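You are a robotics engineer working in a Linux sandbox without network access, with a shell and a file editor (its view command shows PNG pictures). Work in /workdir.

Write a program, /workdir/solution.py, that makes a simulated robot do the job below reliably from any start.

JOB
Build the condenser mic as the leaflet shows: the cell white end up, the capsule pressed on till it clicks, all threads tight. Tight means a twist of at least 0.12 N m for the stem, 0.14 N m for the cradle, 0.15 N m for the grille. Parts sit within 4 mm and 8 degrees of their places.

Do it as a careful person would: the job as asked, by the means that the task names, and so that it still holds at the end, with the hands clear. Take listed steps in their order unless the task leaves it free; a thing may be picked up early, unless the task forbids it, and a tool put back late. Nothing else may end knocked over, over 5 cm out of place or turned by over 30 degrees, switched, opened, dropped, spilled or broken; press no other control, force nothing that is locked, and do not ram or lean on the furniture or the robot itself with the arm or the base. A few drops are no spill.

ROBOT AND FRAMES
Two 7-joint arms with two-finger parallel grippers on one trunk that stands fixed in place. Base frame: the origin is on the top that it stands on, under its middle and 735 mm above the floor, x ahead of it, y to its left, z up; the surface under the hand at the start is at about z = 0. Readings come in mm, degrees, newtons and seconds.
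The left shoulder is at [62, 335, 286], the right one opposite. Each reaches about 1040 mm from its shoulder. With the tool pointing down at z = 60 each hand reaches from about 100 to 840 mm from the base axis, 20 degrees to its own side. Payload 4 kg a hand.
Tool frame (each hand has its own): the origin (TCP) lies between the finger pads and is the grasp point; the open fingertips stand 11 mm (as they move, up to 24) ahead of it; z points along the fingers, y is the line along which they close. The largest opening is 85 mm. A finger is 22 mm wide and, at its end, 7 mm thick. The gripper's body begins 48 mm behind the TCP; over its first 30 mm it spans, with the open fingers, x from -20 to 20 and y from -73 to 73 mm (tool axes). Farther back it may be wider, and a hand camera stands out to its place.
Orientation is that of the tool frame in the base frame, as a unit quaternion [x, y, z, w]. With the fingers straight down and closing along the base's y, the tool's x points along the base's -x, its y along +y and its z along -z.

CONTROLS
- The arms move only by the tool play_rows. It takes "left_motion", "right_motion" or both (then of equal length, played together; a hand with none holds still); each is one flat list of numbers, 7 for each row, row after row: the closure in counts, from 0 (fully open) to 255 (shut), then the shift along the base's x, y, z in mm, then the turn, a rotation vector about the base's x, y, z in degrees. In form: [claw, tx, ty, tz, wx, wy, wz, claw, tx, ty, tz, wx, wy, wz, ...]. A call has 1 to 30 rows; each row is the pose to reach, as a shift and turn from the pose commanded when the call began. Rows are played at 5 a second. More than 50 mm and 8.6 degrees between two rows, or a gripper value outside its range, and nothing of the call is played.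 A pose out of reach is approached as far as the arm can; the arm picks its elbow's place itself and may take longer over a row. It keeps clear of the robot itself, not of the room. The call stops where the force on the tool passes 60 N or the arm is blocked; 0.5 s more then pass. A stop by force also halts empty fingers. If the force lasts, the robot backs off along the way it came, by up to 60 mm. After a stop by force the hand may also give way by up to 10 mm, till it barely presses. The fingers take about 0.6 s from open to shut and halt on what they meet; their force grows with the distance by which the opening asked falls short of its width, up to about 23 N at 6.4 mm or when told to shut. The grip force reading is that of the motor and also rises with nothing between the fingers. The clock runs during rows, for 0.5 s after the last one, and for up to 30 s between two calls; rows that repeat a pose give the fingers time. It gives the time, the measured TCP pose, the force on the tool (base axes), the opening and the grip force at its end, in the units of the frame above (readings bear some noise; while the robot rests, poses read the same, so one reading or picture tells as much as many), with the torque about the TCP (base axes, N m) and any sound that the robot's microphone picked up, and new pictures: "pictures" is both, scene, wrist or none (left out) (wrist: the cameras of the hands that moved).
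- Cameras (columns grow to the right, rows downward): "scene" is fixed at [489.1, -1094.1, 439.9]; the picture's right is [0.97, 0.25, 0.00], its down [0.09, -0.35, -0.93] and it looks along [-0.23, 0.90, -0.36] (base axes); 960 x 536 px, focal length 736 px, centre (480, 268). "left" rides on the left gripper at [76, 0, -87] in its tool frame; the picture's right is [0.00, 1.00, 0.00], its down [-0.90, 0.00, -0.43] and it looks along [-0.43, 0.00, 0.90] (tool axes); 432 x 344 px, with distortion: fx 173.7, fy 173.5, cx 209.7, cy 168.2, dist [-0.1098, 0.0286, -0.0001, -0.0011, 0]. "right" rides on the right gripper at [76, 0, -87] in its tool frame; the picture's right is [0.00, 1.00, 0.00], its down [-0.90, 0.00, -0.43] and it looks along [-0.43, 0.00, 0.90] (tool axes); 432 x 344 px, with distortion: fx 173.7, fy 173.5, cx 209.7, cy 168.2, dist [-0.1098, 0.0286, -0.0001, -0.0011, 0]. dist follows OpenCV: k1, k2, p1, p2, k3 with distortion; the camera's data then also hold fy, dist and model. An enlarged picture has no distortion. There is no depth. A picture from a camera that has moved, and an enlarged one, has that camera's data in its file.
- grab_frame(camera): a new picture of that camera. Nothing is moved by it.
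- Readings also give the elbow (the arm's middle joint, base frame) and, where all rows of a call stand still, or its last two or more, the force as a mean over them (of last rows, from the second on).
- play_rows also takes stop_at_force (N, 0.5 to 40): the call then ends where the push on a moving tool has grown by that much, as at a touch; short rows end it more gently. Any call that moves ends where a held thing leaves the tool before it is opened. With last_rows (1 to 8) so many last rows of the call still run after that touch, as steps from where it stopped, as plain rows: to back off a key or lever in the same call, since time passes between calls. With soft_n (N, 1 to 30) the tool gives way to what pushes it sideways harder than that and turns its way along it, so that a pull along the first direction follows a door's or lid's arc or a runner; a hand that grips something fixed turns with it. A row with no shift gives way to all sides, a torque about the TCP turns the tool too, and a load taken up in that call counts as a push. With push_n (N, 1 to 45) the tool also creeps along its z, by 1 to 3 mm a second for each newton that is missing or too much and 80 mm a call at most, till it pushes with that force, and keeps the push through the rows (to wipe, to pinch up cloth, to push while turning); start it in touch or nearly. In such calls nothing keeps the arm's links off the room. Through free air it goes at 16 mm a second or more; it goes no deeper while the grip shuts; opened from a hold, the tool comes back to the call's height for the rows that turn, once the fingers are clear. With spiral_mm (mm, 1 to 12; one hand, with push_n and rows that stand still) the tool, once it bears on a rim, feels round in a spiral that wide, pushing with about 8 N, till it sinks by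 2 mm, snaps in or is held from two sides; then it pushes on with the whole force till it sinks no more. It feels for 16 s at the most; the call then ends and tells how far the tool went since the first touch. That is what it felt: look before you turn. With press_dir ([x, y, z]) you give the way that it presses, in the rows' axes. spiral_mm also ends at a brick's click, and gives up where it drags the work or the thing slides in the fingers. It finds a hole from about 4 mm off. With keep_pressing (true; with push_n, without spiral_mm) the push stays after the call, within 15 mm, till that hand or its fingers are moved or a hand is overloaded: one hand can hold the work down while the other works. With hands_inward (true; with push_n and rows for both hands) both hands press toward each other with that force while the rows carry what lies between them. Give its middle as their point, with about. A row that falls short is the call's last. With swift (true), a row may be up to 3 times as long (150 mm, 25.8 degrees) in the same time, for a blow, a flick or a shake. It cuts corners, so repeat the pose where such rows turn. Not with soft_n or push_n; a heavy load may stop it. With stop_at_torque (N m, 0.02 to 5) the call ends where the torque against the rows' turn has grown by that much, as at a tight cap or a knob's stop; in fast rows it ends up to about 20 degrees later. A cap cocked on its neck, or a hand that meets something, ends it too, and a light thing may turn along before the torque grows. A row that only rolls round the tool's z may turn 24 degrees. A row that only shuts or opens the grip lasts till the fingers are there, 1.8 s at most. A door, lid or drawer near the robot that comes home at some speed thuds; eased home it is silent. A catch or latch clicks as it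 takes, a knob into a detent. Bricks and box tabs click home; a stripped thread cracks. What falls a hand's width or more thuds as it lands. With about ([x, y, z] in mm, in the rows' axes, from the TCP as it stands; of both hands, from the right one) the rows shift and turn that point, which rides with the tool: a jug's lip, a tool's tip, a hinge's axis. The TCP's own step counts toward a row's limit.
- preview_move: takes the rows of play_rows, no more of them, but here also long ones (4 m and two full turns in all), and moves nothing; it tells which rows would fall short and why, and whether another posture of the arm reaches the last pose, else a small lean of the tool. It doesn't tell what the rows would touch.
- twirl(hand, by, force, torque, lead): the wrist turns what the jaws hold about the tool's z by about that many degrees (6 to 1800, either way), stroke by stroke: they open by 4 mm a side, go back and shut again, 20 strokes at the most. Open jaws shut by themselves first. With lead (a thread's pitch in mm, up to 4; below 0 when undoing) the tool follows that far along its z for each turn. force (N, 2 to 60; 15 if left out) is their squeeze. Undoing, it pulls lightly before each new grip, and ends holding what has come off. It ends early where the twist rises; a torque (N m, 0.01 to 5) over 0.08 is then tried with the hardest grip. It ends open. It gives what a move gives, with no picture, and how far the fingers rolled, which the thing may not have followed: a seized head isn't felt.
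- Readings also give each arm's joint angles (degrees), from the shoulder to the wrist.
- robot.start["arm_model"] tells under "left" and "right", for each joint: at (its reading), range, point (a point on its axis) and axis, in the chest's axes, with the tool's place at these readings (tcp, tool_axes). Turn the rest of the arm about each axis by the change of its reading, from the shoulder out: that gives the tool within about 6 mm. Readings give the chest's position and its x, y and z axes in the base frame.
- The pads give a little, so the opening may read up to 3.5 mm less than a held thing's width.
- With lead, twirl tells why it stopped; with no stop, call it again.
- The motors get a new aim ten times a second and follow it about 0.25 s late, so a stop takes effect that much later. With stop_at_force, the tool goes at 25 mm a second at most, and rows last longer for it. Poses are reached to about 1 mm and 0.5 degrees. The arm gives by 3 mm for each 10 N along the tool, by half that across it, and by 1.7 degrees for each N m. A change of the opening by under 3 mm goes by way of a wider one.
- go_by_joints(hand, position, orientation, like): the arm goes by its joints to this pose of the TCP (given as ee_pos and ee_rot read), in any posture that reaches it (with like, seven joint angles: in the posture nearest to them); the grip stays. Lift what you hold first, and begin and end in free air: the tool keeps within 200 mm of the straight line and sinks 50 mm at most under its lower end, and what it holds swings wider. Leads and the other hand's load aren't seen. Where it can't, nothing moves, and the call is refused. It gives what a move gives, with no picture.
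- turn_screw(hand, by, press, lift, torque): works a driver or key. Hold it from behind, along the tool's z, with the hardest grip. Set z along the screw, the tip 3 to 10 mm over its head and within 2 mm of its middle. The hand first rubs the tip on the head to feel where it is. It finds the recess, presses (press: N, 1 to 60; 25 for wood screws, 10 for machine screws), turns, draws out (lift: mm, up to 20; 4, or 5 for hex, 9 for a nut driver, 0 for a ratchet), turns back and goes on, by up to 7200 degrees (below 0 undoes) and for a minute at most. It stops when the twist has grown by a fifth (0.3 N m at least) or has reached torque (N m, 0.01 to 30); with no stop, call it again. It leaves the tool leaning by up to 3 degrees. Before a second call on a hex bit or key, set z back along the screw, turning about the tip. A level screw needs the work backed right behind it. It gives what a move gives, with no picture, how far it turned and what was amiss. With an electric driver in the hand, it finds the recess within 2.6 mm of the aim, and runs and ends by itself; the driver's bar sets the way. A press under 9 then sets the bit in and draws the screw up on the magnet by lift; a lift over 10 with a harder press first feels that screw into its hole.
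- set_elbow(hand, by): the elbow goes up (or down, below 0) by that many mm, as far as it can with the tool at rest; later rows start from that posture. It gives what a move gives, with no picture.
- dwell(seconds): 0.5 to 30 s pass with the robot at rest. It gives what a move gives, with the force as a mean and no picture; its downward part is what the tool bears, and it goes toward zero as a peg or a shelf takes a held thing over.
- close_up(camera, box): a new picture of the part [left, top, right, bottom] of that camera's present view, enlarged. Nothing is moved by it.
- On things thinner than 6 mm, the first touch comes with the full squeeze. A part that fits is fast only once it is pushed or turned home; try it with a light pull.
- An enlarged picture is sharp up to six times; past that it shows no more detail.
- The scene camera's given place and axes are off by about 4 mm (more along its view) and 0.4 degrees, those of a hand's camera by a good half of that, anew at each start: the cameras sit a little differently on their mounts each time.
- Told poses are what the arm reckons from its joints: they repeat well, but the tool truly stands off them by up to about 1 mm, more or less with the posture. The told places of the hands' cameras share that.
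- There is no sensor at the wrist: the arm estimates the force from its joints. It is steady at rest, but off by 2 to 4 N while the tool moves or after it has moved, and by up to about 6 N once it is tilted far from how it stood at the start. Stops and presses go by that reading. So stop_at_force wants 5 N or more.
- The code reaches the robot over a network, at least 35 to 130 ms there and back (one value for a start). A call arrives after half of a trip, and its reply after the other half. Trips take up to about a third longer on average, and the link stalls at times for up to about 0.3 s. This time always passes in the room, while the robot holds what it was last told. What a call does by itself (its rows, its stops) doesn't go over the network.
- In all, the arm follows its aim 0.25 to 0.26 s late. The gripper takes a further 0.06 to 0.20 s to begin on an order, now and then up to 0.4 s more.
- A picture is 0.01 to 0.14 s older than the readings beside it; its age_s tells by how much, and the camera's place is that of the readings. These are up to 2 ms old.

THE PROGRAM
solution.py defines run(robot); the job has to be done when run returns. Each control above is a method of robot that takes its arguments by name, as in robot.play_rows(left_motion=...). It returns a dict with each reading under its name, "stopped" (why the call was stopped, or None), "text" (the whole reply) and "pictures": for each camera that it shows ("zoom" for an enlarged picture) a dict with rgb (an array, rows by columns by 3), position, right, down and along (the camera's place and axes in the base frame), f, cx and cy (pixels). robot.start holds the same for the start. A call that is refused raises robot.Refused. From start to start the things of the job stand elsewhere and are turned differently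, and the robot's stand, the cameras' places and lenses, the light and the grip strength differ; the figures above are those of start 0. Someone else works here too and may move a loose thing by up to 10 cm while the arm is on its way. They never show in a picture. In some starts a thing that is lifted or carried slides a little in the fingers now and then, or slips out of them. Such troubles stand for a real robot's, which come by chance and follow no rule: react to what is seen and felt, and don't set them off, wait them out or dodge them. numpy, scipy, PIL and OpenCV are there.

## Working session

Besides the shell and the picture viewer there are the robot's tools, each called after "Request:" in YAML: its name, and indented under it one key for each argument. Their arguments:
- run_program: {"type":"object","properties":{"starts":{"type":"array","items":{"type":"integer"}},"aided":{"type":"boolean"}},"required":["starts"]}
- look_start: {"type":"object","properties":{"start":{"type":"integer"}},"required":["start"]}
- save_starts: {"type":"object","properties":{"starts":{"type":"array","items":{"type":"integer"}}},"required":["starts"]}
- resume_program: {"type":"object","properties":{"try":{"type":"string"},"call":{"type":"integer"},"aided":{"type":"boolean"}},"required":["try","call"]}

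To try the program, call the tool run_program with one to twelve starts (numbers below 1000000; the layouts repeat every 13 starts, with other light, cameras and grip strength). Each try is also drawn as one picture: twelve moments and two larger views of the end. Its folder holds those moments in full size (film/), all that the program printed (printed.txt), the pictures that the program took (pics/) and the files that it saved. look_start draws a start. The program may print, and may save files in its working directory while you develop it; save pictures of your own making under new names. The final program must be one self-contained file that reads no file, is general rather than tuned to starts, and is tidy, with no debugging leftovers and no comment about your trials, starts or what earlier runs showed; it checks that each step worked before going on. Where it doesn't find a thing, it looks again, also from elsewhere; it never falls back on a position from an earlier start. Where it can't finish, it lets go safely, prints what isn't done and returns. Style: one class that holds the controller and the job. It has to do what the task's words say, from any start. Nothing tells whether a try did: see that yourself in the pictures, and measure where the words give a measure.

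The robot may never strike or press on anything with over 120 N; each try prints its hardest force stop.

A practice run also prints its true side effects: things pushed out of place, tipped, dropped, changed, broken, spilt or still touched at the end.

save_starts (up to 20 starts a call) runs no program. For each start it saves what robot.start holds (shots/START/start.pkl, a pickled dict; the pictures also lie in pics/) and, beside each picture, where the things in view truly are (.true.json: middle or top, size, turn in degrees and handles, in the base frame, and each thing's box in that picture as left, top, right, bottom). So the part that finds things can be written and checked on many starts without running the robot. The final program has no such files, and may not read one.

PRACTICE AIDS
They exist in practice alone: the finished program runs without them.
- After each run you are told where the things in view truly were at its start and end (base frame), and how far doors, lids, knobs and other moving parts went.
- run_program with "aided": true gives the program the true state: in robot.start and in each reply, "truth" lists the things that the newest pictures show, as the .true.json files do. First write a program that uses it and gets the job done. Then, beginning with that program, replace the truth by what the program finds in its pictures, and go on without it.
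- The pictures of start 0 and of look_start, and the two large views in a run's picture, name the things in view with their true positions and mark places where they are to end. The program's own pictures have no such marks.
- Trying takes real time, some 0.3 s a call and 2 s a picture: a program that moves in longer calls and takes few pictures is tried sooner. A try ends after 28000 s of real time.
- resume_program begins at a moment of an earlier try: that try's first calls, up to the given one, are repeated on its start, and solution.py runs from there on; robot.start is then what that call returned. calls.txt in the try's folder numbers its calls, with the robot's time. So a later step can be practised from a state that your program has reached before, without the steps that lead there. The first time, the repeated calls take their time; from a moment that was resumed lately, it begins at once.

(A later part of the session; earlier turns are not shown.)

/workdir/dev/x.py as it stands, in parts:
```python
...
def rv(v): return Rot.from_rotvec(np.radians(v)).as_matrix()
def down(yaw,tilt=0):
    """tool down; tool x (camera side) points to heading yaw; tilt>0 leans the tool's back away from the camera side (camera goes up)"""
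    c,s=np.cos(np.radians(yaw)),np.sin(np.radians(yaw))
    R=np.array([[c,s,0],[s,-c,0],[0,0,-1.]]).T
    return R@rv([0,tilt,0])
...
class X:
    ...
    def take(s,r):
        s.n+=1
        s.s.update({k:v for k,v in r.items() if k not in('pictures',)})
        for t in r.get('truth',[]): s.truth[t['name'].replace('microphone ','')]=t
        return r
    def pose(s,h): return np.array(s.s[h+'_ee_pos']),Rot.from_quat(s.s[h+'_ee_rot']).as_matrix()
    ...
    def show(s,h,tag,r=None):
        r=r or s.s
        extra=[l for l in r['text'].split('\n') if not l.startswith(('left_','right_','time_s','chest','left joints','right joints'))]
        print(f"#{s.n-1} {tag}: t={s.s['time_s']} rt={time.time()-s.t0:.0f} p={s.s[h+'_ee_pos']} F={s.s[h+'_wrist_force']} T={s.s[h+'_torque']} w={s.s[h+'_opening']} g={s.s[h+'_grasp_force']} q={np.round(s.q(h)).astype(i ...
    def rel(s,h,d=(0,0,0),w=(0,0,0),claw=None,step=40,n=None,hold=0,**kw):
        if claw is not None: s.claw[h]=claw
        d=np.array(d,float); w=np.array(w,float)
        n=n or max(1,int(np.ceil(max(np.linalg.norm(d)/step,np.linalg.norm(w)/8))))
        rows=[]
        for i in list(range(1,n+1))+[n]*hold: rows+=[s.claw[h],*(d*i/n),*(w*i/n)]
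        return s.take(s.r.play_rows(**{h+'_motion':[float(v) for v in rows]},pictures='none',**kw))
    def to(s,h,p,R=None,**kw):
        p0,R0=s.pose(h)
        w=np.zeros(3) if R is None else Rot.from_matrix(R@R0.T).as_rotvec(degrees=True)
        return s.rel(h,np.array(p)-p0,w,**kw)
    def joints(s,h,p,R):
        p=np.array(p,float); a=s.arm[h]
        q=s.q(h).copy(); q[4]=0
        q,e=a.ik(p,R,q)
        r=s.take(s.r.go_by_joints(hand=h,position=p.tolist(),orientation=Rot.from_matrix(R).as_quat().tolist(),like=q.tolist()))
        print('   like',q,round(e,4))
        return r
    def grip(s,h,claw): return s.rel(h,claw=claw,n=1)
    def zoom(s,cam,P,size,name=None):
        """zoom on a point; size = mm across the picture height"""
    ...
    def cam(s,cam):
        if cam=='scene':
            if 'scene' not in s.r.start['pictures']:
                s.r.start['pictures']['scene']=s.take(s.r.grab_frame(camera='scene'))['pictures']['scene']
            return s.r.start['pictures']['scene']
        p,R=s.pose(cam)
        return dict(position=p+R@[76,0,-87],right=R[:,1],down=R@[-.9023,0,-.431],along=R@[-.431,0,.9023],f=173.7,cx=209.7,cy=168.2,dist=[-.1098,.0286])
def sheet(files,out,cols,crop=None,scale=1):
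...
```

```bash
cd /workdir
tail -1 runs/010_start9/calls.txt; cat > solution.py <<'E'
import sys; sys.path.insert(0,'/workdir/dev')
from x import *
def run(robot):
    x=X(robot); h='right'; x.take(robot.dwell(seconds=0.5)); x.claw[h]=60
    x.take(robot.grab_frame(camera='scene'))
    F=np.array([335.5,-230,0])
    def tr(k): t=x.truth[k]; print('     ',k,t['centre'],t['tilt'],t['foot_top_z'])
    x.rel(h,[0,0,60])
    R=down(45)
    x.joints(h,[420,-540,280],R); x.to(h,[465,-572,120],R); x.grip(h,130); x.to(h,[465,-572,63],R,step=15); x.grip(h,255); x.show(h,'grip')
    x.rel(h,[0,0,200]); x.zoom(h,x.pose(h)[0]-[0,0,30],80,'w_cell')
    x.to(h,F+[0,0,245],R); x.to(h,F+[0,0,230],R); x.show(h,'over'); tr('cell')
    x.rel(h,[0,0,-55],step=4,stop_at_force=6); x.show(h,'touch'); tr('cell')
    x.zoom('scene',F+[0,0,165],80,'s_cell')
    x.rel(h,[0,0,1],claw=170); x.rel(h,[0,0,100]); tr('cell'); x.zoom('scene',F+[0,0,165],80,'s_cell2')
    x.to(h,[240,-128,280],R); x.grip(h,100); x.to(h,[240,-128,100],R); x.to(h,[240,-128,39],R,step=15); x.grip(h,255); x.show(h,'grip')
    x.rel(h,[0,0,200]); x.zoom(h,x.pose(h)[0]-[0,0,20],80,'w_caps')
    x.to(h,F+[0,0,230],R); x.to(h,F+[0,0,210],R); x.show(h,'over'); tr('capsule')
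    x.rel(h,[0,0,-30],step=3,stop_at_force=6); x.show(h,'touch'); tr('capsule')
    for f in (8,14,20,26):
        r=x.rel(h,n=6,push_n=f); x.show(h,f'push{f}'); tr('capsule')
        if 'click' in r['text']: print(r.keys()); break
    x.zoom('scene',F+[0,0,165],80,'s_caps')
    x.rel(h,n=6,push_n=1); x.grip(h,120); x.rel(h,[0,0,100]); tr('capsule'); tr('cell'); tr('body')
E
```

```text
150 371.7 s play_rows
```

Request:
resume_program:
  try: "runs/010_start9"
  call: 150
  aided: true

```text
start 9: the program ran to its end; ended at 422 s after 36 calls; force stops 0; side effects: none; picture: runs/011_start9/film.png
truly, at the start (base frame, mm): microphone body middle [315.0, -105.0, 50.0], turned 55.0 degrees; microphone cell middle [465.0, -572.0, 25.0], turned 124.0 degrees; trim ring middle [477.0, -435.0, 19.0], turned -135.0 degrees; pop filter middle [523.0, -353.0, 104.0], turned -45.0 degrees; stem middle [441.0, -314.0, 34.0], turned 24.0 degrees; cradle middle [143.0, -61.0, 27.0], turned 29.0 degrees; capsule middle [240.0, -128.0, 19.0], turned 162.0 degrees; grille middle [236.0, -317.0, 25.0], turned -139.0 degrees; microphone leaflet middle [520.0, -97.0, 133.0], turned -46.0 degrees; microphone foot middle [336.0, -230.0, 29.0], turned -45.0 degrees; microphone board middle [336.0, -230.0, 18.0], turned -45.0 degrees
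truly, at the end (base frame, mm): microphone body middle [336.0, -230.0, 119.0], turned 44.0 degrees; trim ring middle [477.0, -435.0, 19.0], turned -135.0 degrees; pop filter middle [523.0, -353.0, 104.0], turned -45.0 degrees; stem middle [336.0, -230.0, 52.0], turned 0.0 degrees; cradle middle [336.0, -230.0, 85.0], turned 76.0 degrees; capsule middle [336.0, -230.0, 169.0], turned 162.0 degrees; grille middle [236.0, -317.0, 25.0], turned -139.0 degrees; microphone leaflet middle [520.0, -97.0, 133.0], turned -46.0 degrees; microphone foot middle [336.0, -230.0, 29.0], turned -68.0 degrees; microphone board middle [336.0, -230.0, 18.0], turned -45.0 degrees
   like [-30.45  16.39   0.    92.13   0.    71.47  75.45] 0.0
#8 grip: t=384.3 rt=16 p=[465.2, -572.1, 63.4] F=[-0.8, 1.4, -0.2] T=[-0.33, -0.1, -0.04] w=14.1 g=41.0 q=[-31, 39, 0, 100, 0, 40, 76] []
#12 over: t=390.2 rt=24 p=[334.6, -229.4, 230.3] F=[0.2, 1.1, -1.3] T=[-0.15, 0.01, 0.05] w=14.1 g=40.8 q=[2, 4, -20, 118, 2, 58, 23] []
      cell [334.0, -230.0, 192.0] 1 [167.0, 218.0]
#13 touch: t=391.6 rt=27 p=[335.0, -229.7, 222.2] F=[-0.4, 0.8, -0.8] T=[-0.21, -0.1, -0.09] w=14.1 g=41.2 q=[2, 5, -20, 119, 2, 57, 23] ["stopped in row 4 (right hand): the force on the tool changed by as much as was asked; the commanded pose now lies on the row's line, as far along as the tool got"]
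      cell [334.0, -230.0, 184.0] 2 [159.0, 210.0]
      cell [335.0, -230.0, 143.0] 0 [118.0, 169.0]
#23 grip: t=402.6 rt=44 p=[240.3, -128.2, 38.9] F=[-1.3, 0.6, 0.8] T=[-0.24, -0.26, -0.08] w=25.6 g=40.4 q=[37, 30, -14, 139, 30, 14, -34] []
#27 over: t=408.1 rt=51 p=[336.2, -230.9, 210.3] F=[0.0, 0.5, -1.0] T=[-0.1, -0.01, -0.15] w=25.6 g=40.3 q=[-1, 7, -22, 120, 2, 54, 23] []
      capsule [336.0, -231.0, 190.0] 1 [180.0, 199.0]
#28 touch: t=410.5 rt=55 p=[336.4, -230.3, 189.1] F=[-1.8, -0.7, 2.1] T=[0.02, -0.21, 0.06] w=25.6 g=41.0 q=[0, 9, -22, 122, 4, 50, 21] ['heard: snap', "stopped in row 9 (right hand): the force on the tool changed by as much as was asked; the commanded pose now lies on the row's line, as far along as the tool got"]
      capsule [336.0, -230.0, 169.0] 1 [159.0, 179.0]
#29 push8: t=412.3 rt=57 p=[336.1, -230.1, 189.0] F=[-2.2, 0.6, 6.0] T=[-0.22, -0.16, -0.03] w=25.6 g=40.9 q=[0, 9, -22, 122, 4, 50, 21] []
      capsule [336.0, -230.0, 169.0] 0 [159.0, 178.0]
#30 push14: t=414.1 rt=60 p=[336.3, -230.0, 188.9] F=[-3.3, 0.6, 14.3] T=[-0.36, -0.06, 0.01] w=25.6 g=40.8 q=[0, 9, -22, 122, 4, 50, 21] []
      capsule [336.0, -230.0, 169.0] 0 [159.0, 178.0]
#31 push20: t=415.9 rt=62 p=[336.5, -230.2, 188.8] F=[-4.8, 0.4, 19.7] T=[-0.08, -0.09, 0.0] w=25.6 g=40.5 q=[0, 9, -22, 122, 4, 49, 21] []
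      capsule [336.0, -230.0, 169.0] 0 [159.0, 178.0]
#32 push26: t=417.6 rt=64 p=[337.0, -229.6, 188.8] F=[-6.1, -1.7, 25.7] T=[-0.02, -0.21, -0.05] w=25.6 g=41.2 q=[0, 9, -22, 122, 4, 49, 21] []
      capsule [337.0, -230.0, 169.0] 1 [159.0, 178.0]
      capsule [336.0, -230.0, 169.0] 0 [159.0, 178.0]
      cell [336.0, -230.0, 143.0] 0 [118.0, 169.0]
      body [336.0, -230.0, 119.0] 0 [78.0, 159.0]
```

```bash
cd /workdir; cut -c1-230 runs/011_start9/printed.txt | head -9
```

```text
   like [-30.45  16.39   0.    92.13   0.    71.47  75.45] 0.0
#8 grip: t=384.3 rt=16 p=[465.2, -572.1, 63.4] F=[-0.8, 1.4, -0.2] T=[-0.33, -0.1, -0.04] w=14.1 g=41.0 q=[-31, 39, 0, 100, 0, 40, 76] []
#12 over: t=390.2 rt=24 p=[334.6, -229.4, 230.3] F=[0.2, 1.1, -1.3] T=[-0.15, 0.01, 0.05] w=14.1 g=40.8 q=[2, 4, -20, 118, 2, 58, 23] []
      cell [334.0, -230.0, 192.0] 1 [167.0, 218.0]
#13 touch: t=391.6 rt=27 p=[335.0, -229.7, 222.2] F=[-0.4, 0.8, -0.8] T=[-0.21, -0.1, -0.09] w=14.1 g=41.2 q=[2, 5, -20, 119, 2, 57, 23] ["stopped in row 4 (right hand): the force on the tool changed by as much as was asked; the c
      cell [334.0, -230.0, 184.0] 2 [159.0, 210.0]
      cell [335.0, -230.0, 143.0] 0 [118.0, 169.0]
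#23 grip: t=402.6 rt=44 p=[240.3, -128.2, 38.9] F=[-1.3, 0.6, 0.8] T=[-0.24, -0.26, -0.08] w=25.6 g=40.4 q=[37, 30, -14, 139, 30, 14, -34] []
#27 over: t=408.1 rt=51 p=[336.2, -230.9, 210.3] F=[0.0, 0.5, -1.0] T=[-0.1, -0.01, -0.15] w=25.6 g=40.3 q=[-1, 7, -22, 120, 2, 54, 23] []
```

```bash
cd /workdir
tail -1 runs/011_start9/calls.txt; cat > solution.py <<'E'
import sys; sys.path.insert(0,'/workdir/dev')
from x import *
def run(robot):
    x=X(robot); h='right'; x.take(robot.dwell(seconds=0.5)); x.claw[h]=60
    x.take(robot.grab_frame(camera='scene'))
    F=np.array([336,-230,0])
    def tr(k): t=x.truth[k]; print('     ',k,t['centre'],t['tilt'],t['yaw'],t['foot_top_z'])
    R=down(225)
    x.joints(h,[430,-480,290],R); x.to(h,[477,-435,290],R); x.to(h,[477,-435,70],R); x.to(h,[477,-435,38.5],R,step=15); x.grip(h,255); x.show(h,'grip')
    x.zoom('scene',[477,-435,25],70,'s_ring0')
    x.rel(h,[0,0,230]); x.zoom(h,x.pose(h)[0]-[0,0,20],80,'w_ring')
    x.to(h,F+[0,0,235],R); x.to(h,F+[0,0,210],R); x.show(h,'over'); tr('trim ring')
    x.rel(h,[0,0,-45],step=4,stop_at_force=6); x.show(h,'touch'); tr('trim ring')
    x.zoom('scene',F+[0,0,165],80,'s_ring')
    x.rel(h,[0,0,1],claw=80); x.rel(h,[0,0,130]); tr('trim ring')
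    x.joints(h,[250,-650,350],down(90))
    h='left'; R=down(45)
    x.joints(h,[236,-300,250],R); x.to(h,[236,-317,100],R); x.grip(h,50); x.to(h,[236,-317,52],R,step=15); x.grip(h,255); x.show(h,'grip')
    x.rel(h,[0,0,200]); x.zoom(h,x.pose(h)[0]-[0,0,25],90,'w_grille')
    x.to(h,F+[0,0,250],R); x.to(h,F+[0,0,240],R); x.show(h,'over'); tr('grille')
    x.rel(h,[0,0,-45],step=4,stop_at_force=6); x.show(h,'touch'); tr('grille'); tr('body')
    x.zoom('scene',F+[0,0,175],90,'s_grille')
E
```

```text
186 421.9 s play_rows
```

Request:
resume_program:
  try: "runs/011_start9"
  call: 186
  aided: true

```text
start 9: the program ran to its end; ended at 491 s after 29 calls; force stops 0; side effects: mic grille is still touched; picture: runs/012_start9/film.png
truly, at the start (base frame, mm): microphone body middle [315.0, -105.0, 50.0], turned 55.0 degrees; microphone cell middle [465.0, -572.0, 25.0], turned 124.0 degrees; trim ring middle [477.0, -435.0, 19.0], turned -135.0 degrees; pop filter middle [523.0, -353.0, 104.0], turned -45.0 degrees; stem middle [441.0, -314.0, 34.0], turned 24.0 degrees; cradle middle [143.0, -61.0, 27.0], turned 29.0 degrees; capsule middle [240.0, -128.0, 19.0], turned 162.0 degrees; grille middle [236.0, -317.0, 25.0], turned -139.0 degrees; microphone leaflet middle [520.0, -97.0, 133.0], turned -46.0 degrees; microphone foot middle [336.0, -230.0, 29.0], turned -45.0 degrees; microphone board middle [336.0, -230.0, 18.0], turned -45.0 degrees
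truly, at the end (base frame, mm): microphone body middle [336.0, -230.0, 119.0], turned 44.0 degrees; trim ring middle [336.0, -230.0, 150.0], turned -148.0 degrees; pop filter middle [523.0, -353.0, 104.0], turned -45.0 degrees; stem middle [336.0, -231.0, 52.0], turned 0.0 degrees; cradle middle [336.0, -231.0, 85.0], turned 76.0 degrees; grille middle [336.0, -231.0, 180.0], turned -139.0 degrees; microphone foot middle [336.0, -230.0, 29.0], turned -68.0 degrees; microphone board middle [336.0, -230.0, 18.0], turned -45.0 degrees; microphone leaflet middle [520.0, -97.0, 133.0], turned -46.0 degrees
   like [ -22.26   13.68    0.     93.91    0.     72.4  -112.74] 0.0
#7 grip: t=438.0 rt=14 p=[476.9, -434.5, 38.4] F=[-1.4, 1.5, -0.3] T=[-0.33, -0.12, -0.12] w=42.8 g=40.5 q=[-15, 39, 0, 109, 0, 32, -121] []
#13 over: t=443.3 rt=27 p=[336.1, -230.3, 209.4] F=[0.3, 0.7, 0.4] T=[-0.12, 0.04, -0.06] w=42.0 g=38.2 q=[9, 6, -12, 120, 1, 54, -156] []
      trim ring [336.0, -230.0, 190.0] 0 -146.0 [188.0, 192.0]
#14 touch: t=446.4 rt=31 p=[336.4, -230.4, 169.9] F=[-1.0, 0.7, -0.4] T=[-0.08, -0.16, -0.05] w=42.0 g=37.2 q=[10, 10, -11, 125, 3, 46, -158] ["stopped in row 12 (right hand): the force on the tool changed by as much as was asked; the commanded pose now lies on the row's line, as far along as the tool got"]
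      trim ring [336.0, -230.0, 150.0] 1 -147.0 [148.0, 153.0]
      trim ring [337.0, -230.0, 150.0] 0 -148.0 [148.0, 152.0]
   like [-59.51   8.3    0.    89.49   0.    82.21 149.51] 0.0
   like [  74.26   54.11    0.     30.95    0.01   94.94 -119.27] 0.0
#23 grip: t=484.2 rt=64 p=[235.3, -316.8, 52.4] F=[-1.3, 2.5, 3.6] T=[-0.14, -0.27, 0.21] w=42.8 g=40.8 q=[75, 63, 2, 48, -2, 69, -119] []
#27 over: t=488.3 rt=70 p=[335.5, -230.3, 239.9] F=[-1.9, 0.9, 0.1] T=[-0.01, -0.26, 0.28] w=42.8 g=40.8 q=[64, 48, 1, 45, 0, 87, -109] []
      grille [335.0, -230.0, 212.0] 1 -139.0 [187.0, 237.0]
#28 touch: t=491.2 rt=73 p=[335.9, -230.7, 207.5] F=[0.3, 0.4, -0.4] T=[-0.04, 0.22, 0.05] w=42.4 g=41.0 q=[64, 48, 1, 50, 0, 82, -109] ["stopped in row 12 (left hand): the force on the tool changed by as much as was asked; the commanded pose now lies on the row's line, as far along as the tool got"]
      grille [336.0, -231.0, 180.0] 1 -139.0 [155.0, 205.0]
      body [336.0, -230.0, 119.0] 0 44.0 [78.0, 160.0]
```

```bash
cd /workdir; tail -1 runs/012_start9/calls.txt;  python3 -c "
import sys; sys.path.insert(0,'dev')
from x import *
d='runs/012_start9/';e='runs/011_start9/'
sheet(['runs/010_start9/w_held.png',e+'w_cell.png',e+'w_caps.png',d+'w_ring.png',d+'w_grille.png']+[np.array(Image.open(f).resize((614,343)))[:,91:523] for f in [e+'s_cell2.png',e+'s_caps.png',d+'s_ring0.png',d+'s_ring.png',d+'s_grille.png']],'pics/a.png',5,scale=0.85)"
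```

```text
215 491.3 s close_up
```

View /workdir/pics/a.png

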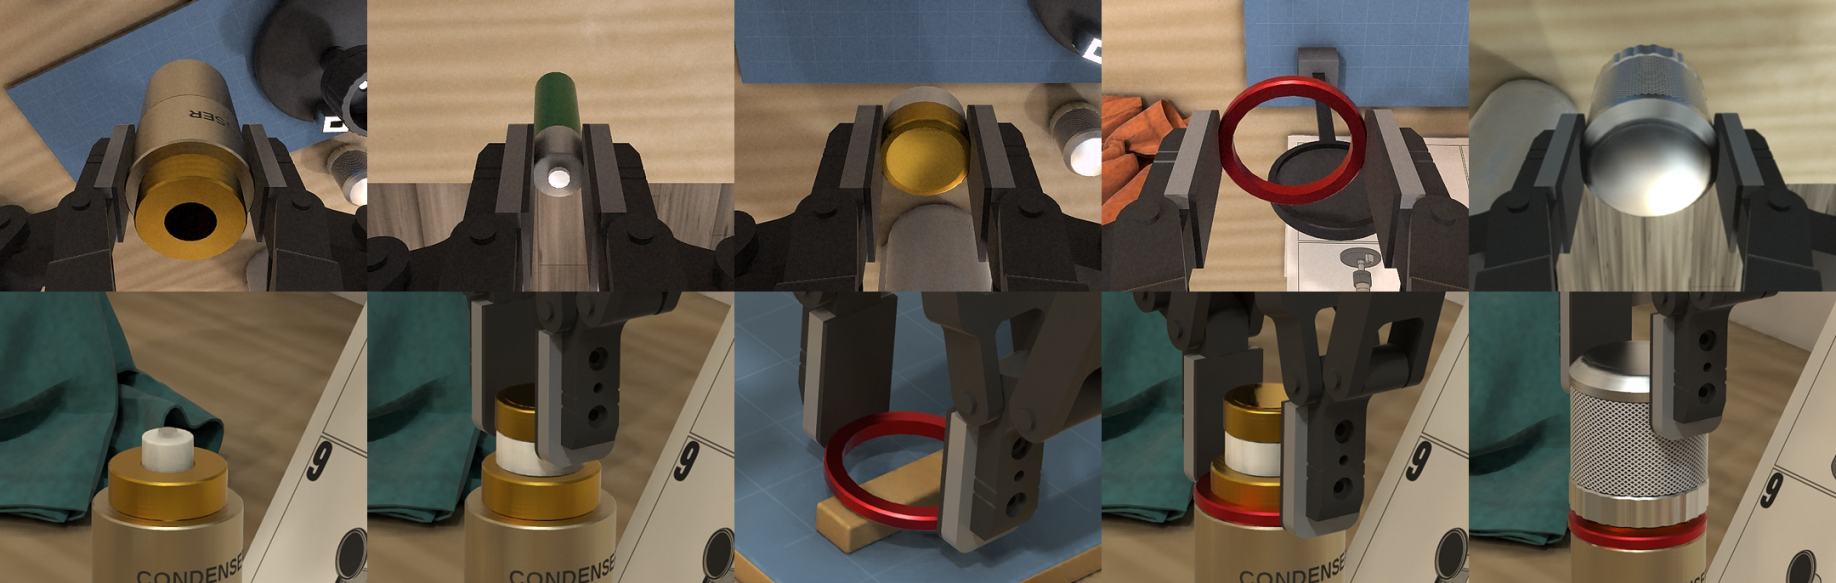

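```bash
cd /workdir
cat > solution.py <<'E'
import sys; sys.path.insert(0,'/workdir/dev')
from x import *
def run(robot):
    x=X(robot); h='left'; x.take(robot.dwell(seconds=0.5)); x.claw[h]=255
    x.take(robot.grab_frame(camera='scene'))
    def turn(a,dz,per=20,**kw):
        n=int(np.ceil(abs(a)/per)); return x.rel(h,[0,0,dz],[0,0,-a],n=n,**kw)
    def yaw():
        R=x.pose(h)[1]; return np.degrees(np.arctan2(R[1,0],R[0,0]))
    def rep(t=''):
        print(t,f"{yaw():6.1f} z={x.s[h+'_ee_pos'][2]} Tz={x.s[h+'_torque'][2]:5.2f} Fz={x.s[h+'_wrist_force'][2]:5.1f}",[int(x.truth[k]['yaw']) for k in('grille','body','foot')],x.truth['grille']['foot_top_z'],[l for l in x.s['text'].split('\n') if 'heard' in l or 'stopped' in l])
    rep()
    turn(200,0); rep('nopress')
    for i in range(6):
        x.rel(h,n=4,push_n=1)
        x.grip(h,95); turn(-200,0,per=24); x.grip(h,255); rep('regrip')
        x.rel(h,n=3,push_n=20); turn(200,0,push_n=20); rep('turn')
    x.rel(h,n=4,push_n=1)
    x.grip(h,95); turn(-200,0,per=24); x.grip(h,255); rep('regrip')
    for f in (5,15,25):
        x.rel(h,n=4,push_n=f); rep(f)
        for i in range(3): turn(4,0,push_n=f); rep()
E
```

```text
(no output)
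```

Request:
resume_program:
  try: "runs/012_start9"
  call: 215
  aided: true

```text
start 9: the program ran to its end; ended at 605 s after 55 calls; force stops 0; side effects: mic grille is still touched; picture: runs/013_start9/film.png
truly, at the start (base frame, mm): microphone body middle [315.0, -105.0, 50.0], turned 55.0 degrees; microphone cell middle [465.0, -572.0, 25.0], turned 124.0 degrees; trim ring middle [477.0, -435.0, 19.0], turned -135.0 degrees; pop filter middle [523.0, -353.0, 104.0], turned -45.0 degrees; stem middle [441.0, -314.0, 34.0], turned 24.0 degrees; cradle middle [143.0, -61.0, 27.0], turned 29.0 degrees; capsule middle [240.0, -128.0, 19.0], turned 162.0 degrees; grille middle [236.0, -317.0, 25.0], turned -139.0 degrees; microphone leaflet middle [520.0, -97.0, 133.0], turned -46.0 degrees; microphone foot middle [336.0, -230.0, 29.0], turned -45.0 degrees; microphone board middle [336.0, -230.0, 18.0], turned -45.0 degrees
truly, at the end (base frame, mm): microphone body middle [336.0, -232.0, 119.0], turned -102.0 degrees; trim ring middle [337.0, -233.0, 150.0], turned 78.0 degrees; pop filter middle [524.0, -354.0, 104.0], turned -45.0 degrees; stem middle [337.0, -231.0, 52.0], turned 0.0 degrees; cradle middle [337.0, -231.0, 85.0], turned 76.0 degrees; grille middle [336.0, -232.0, 177.0], turned -129.0 degrees; microphone foot middle [337.0, -231.0, 28.0], turned -68.0 degrees; microphone board middle [336.0, -230.0, 18.0], turned -45.0 degrees; microphone leaflet middle [520.0, -97.0, 133.0], turned -46.0 degrees
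   45.4 z=210.1 Tz= 0.18 Fz= -0.8 [-139, 45, -68] [159.0, 208.0] []
nopress -154.3 z=210.6 Tz= 0.05 Fz= -1.0 [21, 45, -68] [159.0, 208.0] []
regrip   45.5 z=207.6 Tz= 0.01 Fz= -0.1 [20, 45, -68] [155.0, 204.0] []
turn -154.7 z=202.2 Tz=-0.02 Fz= 19.8 [179, 44, -68] [154.0, 204.0] []
regrip   45.5 z=201.3 Tz= 0.09 Fz= -1.2 [179, 44, -68] [155.0, 204.0] []
turn -154.7 z=200.0 Tz= 0.25 Fz= 20.5 [-21, 43, -68] [154.0, 203.0] []
regrip   45.5 z=199.0 Tz= 0.23 Fz= -0.9 [-21, 43, -68] [154.0, 203.0] []
turn -154.6 z=197.3 Tz= 0.03 Fz= 18.7 [140, 43, -68] [153.0, 202.0] []
regrip   45.3 z=196.7 Tz= 0.04 Fz=  0.0 [140, 43, -68] [153.0, 203.0] []
turn -154.3 z=195.1 Tz= 0.10 Fz= 19.2 [-59, 42, -68] [153.0, 202.0] []
regrip   45.3 z=193.8 Tz=-0.10 Fz= -0.4 [-60, 42, -68] [153.0, 202.0] []
turn -154.8 z=191.8 Tz= 0.18 Fz= 19.8 [101, 42, -68] [152.0, 201.0] []
regrip   45.4 z=190.8 Tz= 0.13 Fz= -0.2 [101, 42, -68] [152.0, 202.0] []
turn -154.3 z=186.4 Tz= 0.30 Fz= 19.4 [-95, -69, -68] [152.0, 201.0] []
regrip   45.3 z=184.7 Tz=-0.02 Fz=  0.2 [-95, -69, -68] [152.0, 202.0] []
5   45.3 z=184.6 Tz= 0.14 Fz=  4.0 [-95, -69, -68] [152.0, 202.0] []
   41.5 z=184.4 Tz= 0.19 Fz=  4.0 [-99, -73, -68] [152.0, 201.0] []
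   37.4 z=184.4 Tz= 0.20 Fz=  4.1 [-103, -77, -68] [152.0, 201.0] []
   33.4 z=184.4 Tz= 0.17 Fz=  4.4 [-107, -81, -68] [152.0, 201.0] []
15   33.1 z=184.2 Tz= 0.02 Fz= 14.0 [-107, -81, -68] [152.0, 201.0] []
   29.5 z=184.1 Tz= 0.47 Fz= 16.1 [-110, -84, -68] [152.0, 201.0] []
   25.4 z=184.0 Tz= 0.28 Fz= 13.8 [-115, -88, -68] [152.0, 201.0] []
   21.4 z=184.0 Tz= 0.08 Fz= 16.4 [-119, -92, -68] [152.0, 201.0] []
25   21.2 z=184.1 Tz=-0.03 Fz= 24.8 [-119, -92, -68] [152.0, 201.0] []
   17.7 z=183.8 Tz= 0.23 Fz= 24.2 [-121, -95, -68] [152.0, 201.0] []
   13.7 z=183.7 Tz= 0.34 Fz= 24.1 [-125, -99, -68] [152.0, 201.0] []
    9.8 z=183.7 Tz= 0.27 Fz= 23.6 [-129, -102, -68] [152.0, 201.0] []
```

```bash
cd /workdir; tail -1 runs/013_start9/calls.txt; cut -c1-230 runs/013_start9/printed.txt | head -4
```

```text
270 604.7 s play_rows
   45.4 z=210.1 Tz= 0.18 Fz= -0.8 [-139, 45, -68] [159.0, 208.0] []
nopress -154.3 z=210.6 Tz= 0.05 Fz= -1.0 [21, 45, -68] [159.0, 208.0] []
regrip   45.5 z=207.6 Tz= 0.01 Fz= -0.1 [20, 45, -68] [155.0, 204.0] []
turn -154.7 z=202.2 Tz=-0.02 Fz= 19.8 [179, 44, -68] [154.0, 204.0] []
```

```bash
cd /workdir
cat > solution.py <<'E'
import sys; sys.path.insert(0,'/workdir/dev')
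from x import *
def run(robot):
    x=X(robot); h='left'; x.take(robot.dwell(seconds=0.5)); x.claw[h]=255
    x.take(robot.grab_frame(camera='scene'))
    def turn(a,dz,per=20,**kw):
        n=int(np.ceil(abs(a)/per)); return x.rel(h,[0,0,dz],[0,0,-a],n=n,**kw)
    def series(tag,a,n):
        T=[];F=[]
        for i in range(n): turn(a,0); T.append(x.s[h+'_torque'][2]); F.append(x.s[h+'_wrist_force'][2])
        print(tag,f"z={x.s[h+'_ee_pos'][2]} T={np.mean(T[1:]):.3f}+-{np.std(T[1:])/np.sqrt(n-1):.3f} F={F[0]}..{F[-1]}",[int(x.truth[k]['yaw']) for k in('grille','body','foot')],T)
    x.rel(h,n=4,push_n=1)
    x.grip(h,95); x.to(h,[336,-231,204],down(45)); x.grip(h,255); 
    series('f0',3,14)
    x.rel(h,[0,0,-5],n=3); series('5mm',3,14)
    x.rel(h,[0,0,-5],n=3); series('10mm',3,14)
    x.rel(h,[0,0,-3],n=3); series('13mm',3,14)
    series('back',-3,14)
E
```

```text
(no output)
```

Request:
resume_program:
  try: "runs/013_start9"
  call: 270
  aided: true

```text
start 9: the program ran to its end; ended at 670 s after 79 calls; force stops 0; side effects: mic grille is still touched; picture: runs/014_start9/film.png
truly, at the start (base frame, mm): microphone body middle [315.0, -105.0, 50.0], turned 55.0 degrees; microphone cell middle [465.0, -572.0, 25.0], turned 124.0 degrees; trim ring middle [477.0, -435.0, 19.0], turned -135.0 degrees; pop filter middle [523.0, -353.0, 104.0], turned -45.0 degrees; stem middle [441.0, -314.0, 34.0], turned 24.0 degrees; cradle middle [143.0, -61.0, 27.0], turned 29.0 degrees; capsule middle [240.0, -128.0, 19.0], turned 162.0 degrees; grille middle [236.0, -317.0, 25.0], turned -139.0 degrees; microphone leaflet middle [520.0, -97.0, 133.0], turned -46.0 degrees; microphone foot middle [336.0, -230.0, 29.0], turned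 -45.0 degrees; microphone board middle [336.0, -230.0, 18.0], turned -45.0 degrees
truly, at the end (base frame, mm): microphone body middle [337.0, -232.0, 119.0], turned 135.0 degrees; trim ring middle [336.0, -232.0, 150.0], turned -45.0 degrees; pop filter middle [524.0, -354.0, 104.0], turned -45.0 degrees; stem middle [337.0, -231.0, 52.0], turned 0.0 degrees; cradle middle [337.0, -231.0, 85.0], turned 76.0 degrees; grille middle [337.0, -232.0, 177.0], turned 107.0 degrees; microphone foot middle [337.0, -231.0, 28.0], turned -68.0 degrees; microphone board middle [336.0, -230.0, 18.0], turned -45.0 degrees; microphone leaflet middle [520.0, -97.0, 133.0], turned -46.0 degrees
f0 z=204.7 T=0.128+-0.019 F=-1.0..1.6 [-171, -145, -68] [0.07, 0.11, 0.13, 0.08, 0.14, 0.02, 0.23, 0.07, 0.06, 0.21, 0.25, 0.06, 0.16, 0.15]
5mm z=204.6 T=0.209+-0.022 F=7.2..7.8 [148, 175, -68] [0.28, 0.2, 0.12, 0.3, 0.14, 0.2, 0.35, 0.08, 0.26, 0.2, 0.11, 0.22, 0.31, 0.23]
10mm z=203.8 T=0.240+-0.019 F=12.2..11.8 [107, 135, -68] [0.31, 0.2, 0.19, 0.41, 0.21, 0.16, 0.2, 0.29, 0.19, 0.21, 0.32, 0.18, 0.3, 0.26]
13mm z=203.1 T=0.212+-0.028 F=15.5..13.1 [66, 94, -68] [0.29, 0.11, 0.17, 0.02, 0.29, 0.27, 0.32, 0.39, 0.31, 0.13, 0.21, 0.08, 0.21, 0.24]
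back z=202.9 T=-0.027+-0.017 F=14.6..15.6 [107, 135, -68] [0.09, -0.01, 0.05, 0.02, -0.02, 0.08, -0.05, -0.04, -0.16, -0.01, -0.05, 0.01, -0.07, -0.1]
```

```bash
cd /workdir
cat > solution.py <<'E'
import sys; sys.path.insert(0,'/workdir/dev')
from x import *
def run(robot):
    x=X(robot); h='right'
    c=x.cam('scene')['position']; P=np.array([380,-600,200.])
    d=c-P; az=np.degrees(np.arctan2(d[1],d[0])); el=np.degrees(np.arctan2(d[2],np.hypot(d[0],d[1])))
    print(az,el)
    # tool y towards the camera, then tool -x towards the camera
    R=down(az-90); u=np.cross(d,[0,0,1]); u/=np.linalg.norm(u); T=rv(u*(el-8))
    x.joints(h,P,T@R); x.zoom('scene',P+T@[0,0,70],230,'g_y')
    R=down(az+180)
    x.joints(h,P,T@R)
    for w in (85,50,16):
        x.grip(h,(85.1-w)*3); x.zoom('scene',P+T@[0,0,40],170,f'g_x{w}')
    R=down(90); x.joints(h,[400,-560,120],R)
    for w in (4,20,45,70,85):
        x.grip(h,(85.1-w)*3); x.to(h,[400,-560,30],R); x.rel(h,[0,0,-24],step=1.5,stop_at_force=6); x.rel(h,n=6,push_n=6); x.show(h,f'touch {w}'); x.rel(h,[0,0,15])
    x.to(h,[380,-480,300]); x.joints(h,[200,-100,330],down(45)); x.zoom(h,[0,0,50],260,'t_1')
    x.zoom('scene',[0,0,100],300,'t_2')
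    x.take(robot.grab_frame(camera='right'))
E
```

```text
(no output)
```

Request:
run_program:
  starts: [8]
  aided: true

```text
start 8: the program ran to its end; ended at 71 s after 40 calls; force stops 0; side effects: none; picture: runs/015_start8/film.png
truly, at the start (base frame, mm): microphone body middle [228.0, -21.0, 50.0], turned 106.0 degrees; microphone cell middle [202.0, -266.0, 7.0], turned 135.0 degrees; trim ring middle [477.0, -435.0, 19.0], turned -135.0 degrees; pop filter middle [523.0, -354.0, 104.0], turned -45.0 degrees; stem middle [194.0, -349.0, 25.0], turned 39.0 degrees; cradle middle [149.0, -251.0, 18.0], turned 130.0 degrees; capsule middle [511.0, -401.0, 19.0], turned 128.0 degrees; grille middle [293.0, -416.0, 25.0], turned -163.0 degrees; microphone leaflet middle [530.0, -113.0, 133.0], turned -41.0 degrees; microphone foot middle [336.0, -230.0, 29.0], turned -45.0 degrees; microphone board middle [336.0, -230.0, 18.0], turned -45.0 degrees; orange band t-shirt middle [754.0, -408.0, 36.0], its own corners (two of the hem, then the upper outer ends) [[811.0, -352.0, 2.0], [767.0, -410.0, 2.0], [656.0, -376.0, 1.0], [852.0, -428.0, 1.0]], the middle of its top edge [687.0, -457.0, 5.0], 19% lying open
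truly, at the end (base frame, mm): microphone body middle [228.0, -21.0, 50.0], turned 106.0 degrees; microphone cell middle [202.0, -266.0, 7.0], turned 135.0 degrees; trim ring middle [477.0, -435.0, 19.0], turned -135.0 degrees; pop filter middle [523.0, -354.0, 104.0], turned -45.0 degrees; stem middle [194.0, -349.0, 25.0], turned 39.0 degrees; cradle middle [149.0, -251.0, 18.0], turned 130.0 degrees; capsule middle [511.0, -401.0, 19.0], turned 128.0 degrees; grille middle [293.0, -416.0, 25.0], turned -163.0 degrees; microphone leaflet middle [530.0, -113.0, 133.0], turned -41.0 degrees; microphone foot middle [336.0, -230.0, 29.0], turned -45.0 degrees; microphone board middle [336.0, -230.0, 18.0], turned -45.0 degrees; teal band t-shirt middle [165.0, 195.0, 36.0], its own corners (two of the hem, then the upper outer ends) [[108.0, 140.0, 2.0], [152.0, 198.0, 2.0], [263.0, 164.0, 1.0], [67.0, 216.0, 1.0]], the middle of its top edge [232.0, 245.0, 5.0], 19% lying open
-92.97234943291092 21.174161398686625
   like [ -31.86   17.5     0.    108.68   15.47   48.43 -160.87] 0.0
   like [-31.87  17.5    0.   108.68  15.47  48.43 109.14] 0.0
   like [-34.27  27.63   0.   109.14  -0.    43.24 124.28] 0.0
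#14 touch 4: t=29.9 rt=29 p=[399.7, -559.9, 24.2] F=[-0.6, -0.6, 6.1] T=[0.23, 0.13, 0.18] w=4.4 g=0.0 q=[-36, 39, -2, 114, 2, 27, 122] []
#19 touch 20: t=36.2 rt=34 p=[400.1, -560.5, 24.0] F=[-0.3, 0.2, 7.4] T=[0.21, 0.21, 0.12] w=19.6 g=0.0 q=[-36, 39, -2, 113, 3, 28, 122] []
#24 touch 45: t=43.1 rt=39 p=[400.2, -560.1, 21.7] F=[-0.2, 0.4, 5.2] T=[0.06, 0.17, 0.09] w=45.2 g=0.1 q=[-36, 40, -2, 113, 3, 27, 121] []
#29 touch 70: t=51.5 rt=45 p=[400.2, -560.6, 15.9] F=[0.1, -0.2, 4.8] T=[0.12, -0.05, -0.01] w=70.8 g=3.3 q=[-36, 40, -3, 113, 4, 26, 121] []
#34 touch 85: t=60.0 rt=51 p=[400.2, -560.1, 10.9] F=[1.2, 0.6, 5.8] T=[0.03, 0.41, -0.01] w=85.2 g=0.0 q=[-36, 41, -3, 114, 4, 25, 120] []
   like [ 58.38  -5.23   0.   107.21   0.    78.03 -13.38] 0.0001
```

```bash
cd /workdir; cat > dev/v.py <<'E'
from x import *
def proj(c,P):
    v=np.asarray(P,float)-c['position']; z=v@c['along']
    return np.stack([c['cx']+c['f']*(v@c['right'])/z,c['cy']+c['f']*(v@c['down'])/z],-1)
def line(im,c,a,b,col,k=1):
    p=proj(c,[a,b])*k; cv2.line(im,tuple(np.round(p[0]*16).astype(int)),tuple(np.round(p[1]*16).astype(int)),col,1,cv2.LINE_AA,4)
E
python3 - <<'E'
import sys; sys.path.insert(0,'/workdir/dev')
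from v import *
d='/workdir/runs/015_start8/'
out=[]
for n in ['g_y','g_x85','g_x50','g_x16']:
    c=pickle.load(open(d+n+'.pkl','rb')); s=c['state']; p=np.array(s['right_ee_pos']); R=Rot.from_quat(s['right_ee_rot']).as_matrix()
    # rectify onto the tool plane, 3 px/mm
    k=3; U,V=np.meshgrid(np.arange(-110*k,110*k)/k,np.arange(-180*k,40*k)/k)
    ax=R[:,0] if n=='g_y' else R[:,1]
    uv=proj(c,p+U[...,None]*ax+V[...,None]*R[:,2]).astype(np.float32)
    im=cv2.remap(c['rgb'],uv[...,0],uv[...,1],cv2.INTER_LINEAR); im=(255*(im/255.)**0.6).astype(np.uint8)
    for u in range(-100,101,20): cv2.line(im,((u+110)*k,0),((u+110)*k,220*k),(255,0,0) if u==0 else (0,200,255),1); cv2.putText(im,str(u),((u+110)*k+2,12),0,.4,(255,255,0))
    for v in range(-160,41,20): cv2.line(im,(0,(v+180)*k),(220*k,(v+180)*k),(255,0,0) if v==0 else (0,200,255),1); cv2.putText(im,str(v),(2,(v+180)*k-2),0,.4,(255,255,0))
    out.append(im)
sheet(out,'/workdir/pics/a.png',2)
E
```

```text
(no output)
```

View /workdir/pics/a.png

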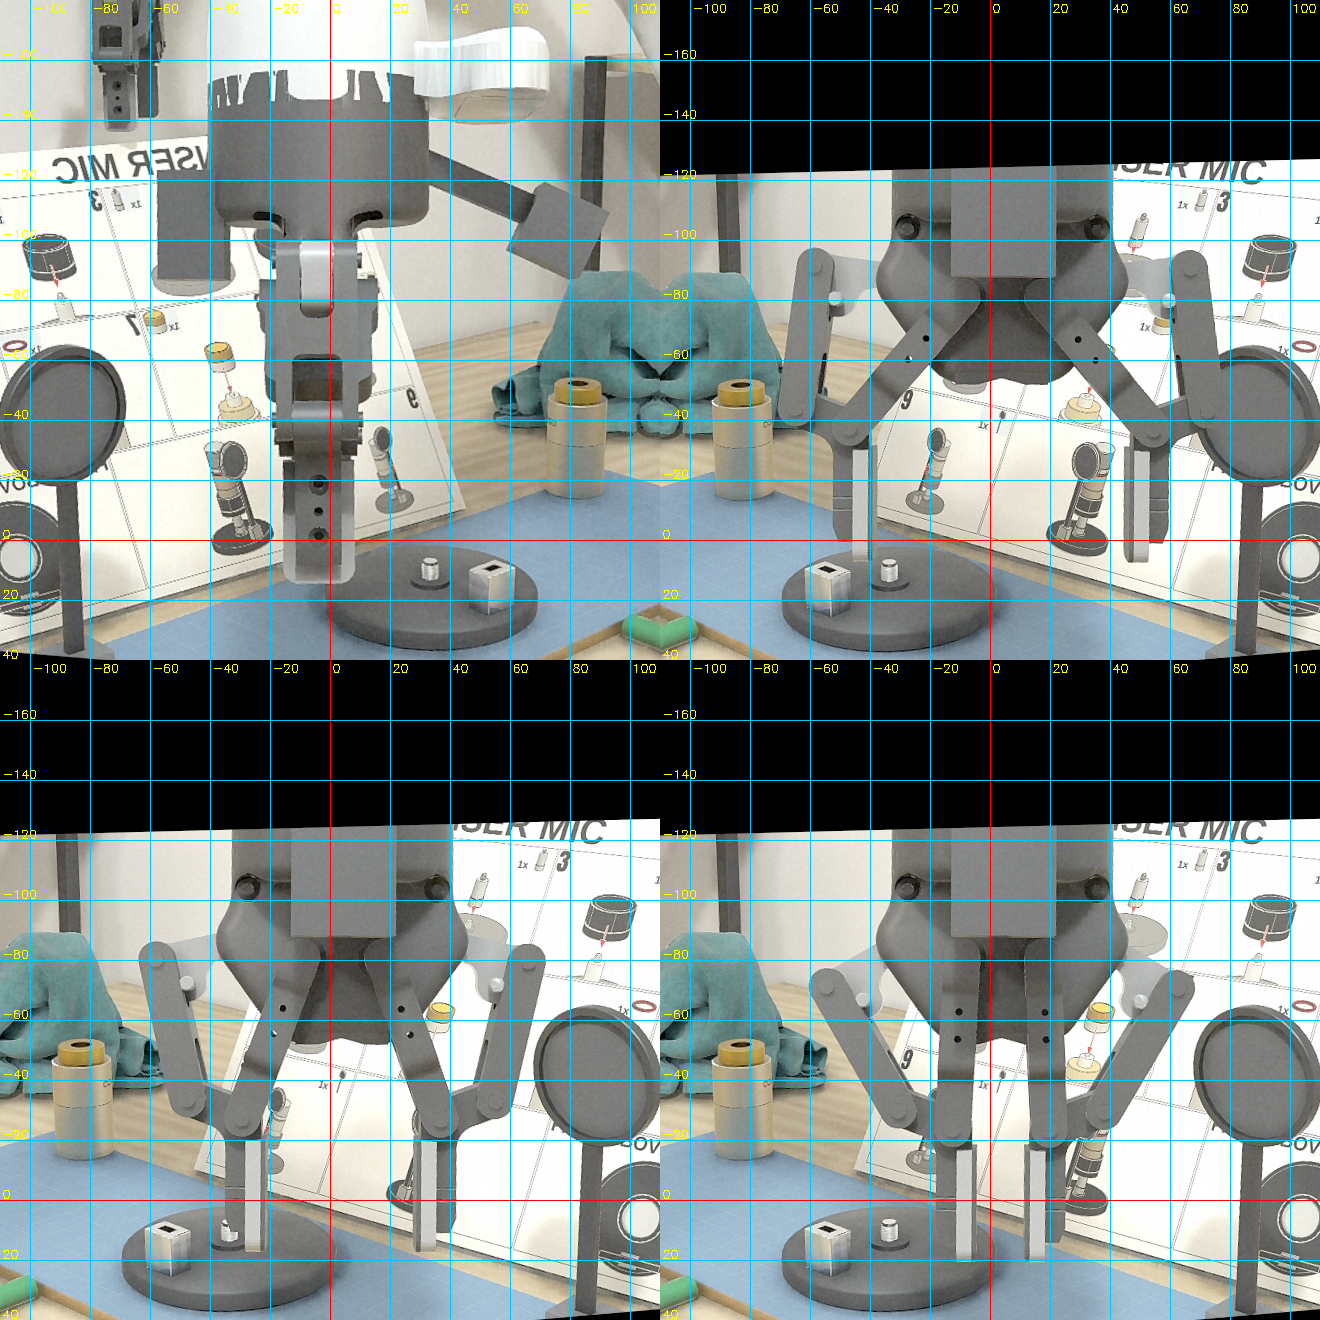

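```bash
cd /workdir
python3 - <<'E'
import sys; sys.path.insert(0,'/workdir/dev')
from v import *
d='/workdir/runs/015_start8/'
cs=[pickle.load(open(d+n+'.pkl','rb')) for n in ['t_1','t_2']]
for s in (6,7): cs.append(pickle.load(open(f'/workdir/shots/{s}/start.pkl','rb'))['pictures']['scene'])
out=[]
for i,c in enumerate(cs):
    im=(255*(c['rgb']/255.)**0.6).astype(np.uint8).copy()
    def circ(x,y,z,r,col):
        t=np.linspace(0,6.284,40); P=np.c_[x+r*np.cos(t),y+r*np.sin(t),0*t+z]
        for a,b in zip(P,P[1:]): line(im,c,a,b,col)
    circ(0,0,0,45,(255,0,0)); circ(0,0,40,45,(255,0,0))
    for z in (90,):
        B=[[-90,-30,z],[60,-30,z],[60,30,z],[-90,30,z]]
        for a,b in zip(B,B[1:]+B[:1]): line(im,c,a,b,(0,255,0))
    line(im,c,[0,0,0],[0,0,500],(255,255,0)); line(im,c,[0,0,90],[-200,0,590],(0,255,255))
    for y in (-330,330):
        for z in (0,150,286): circ(60,y,z,46,(255,0,255))
    out.append(im)
sheet(out,'/workdir/pics/a.png',2,scale=0.85)
E
```

```text
(no output)
```

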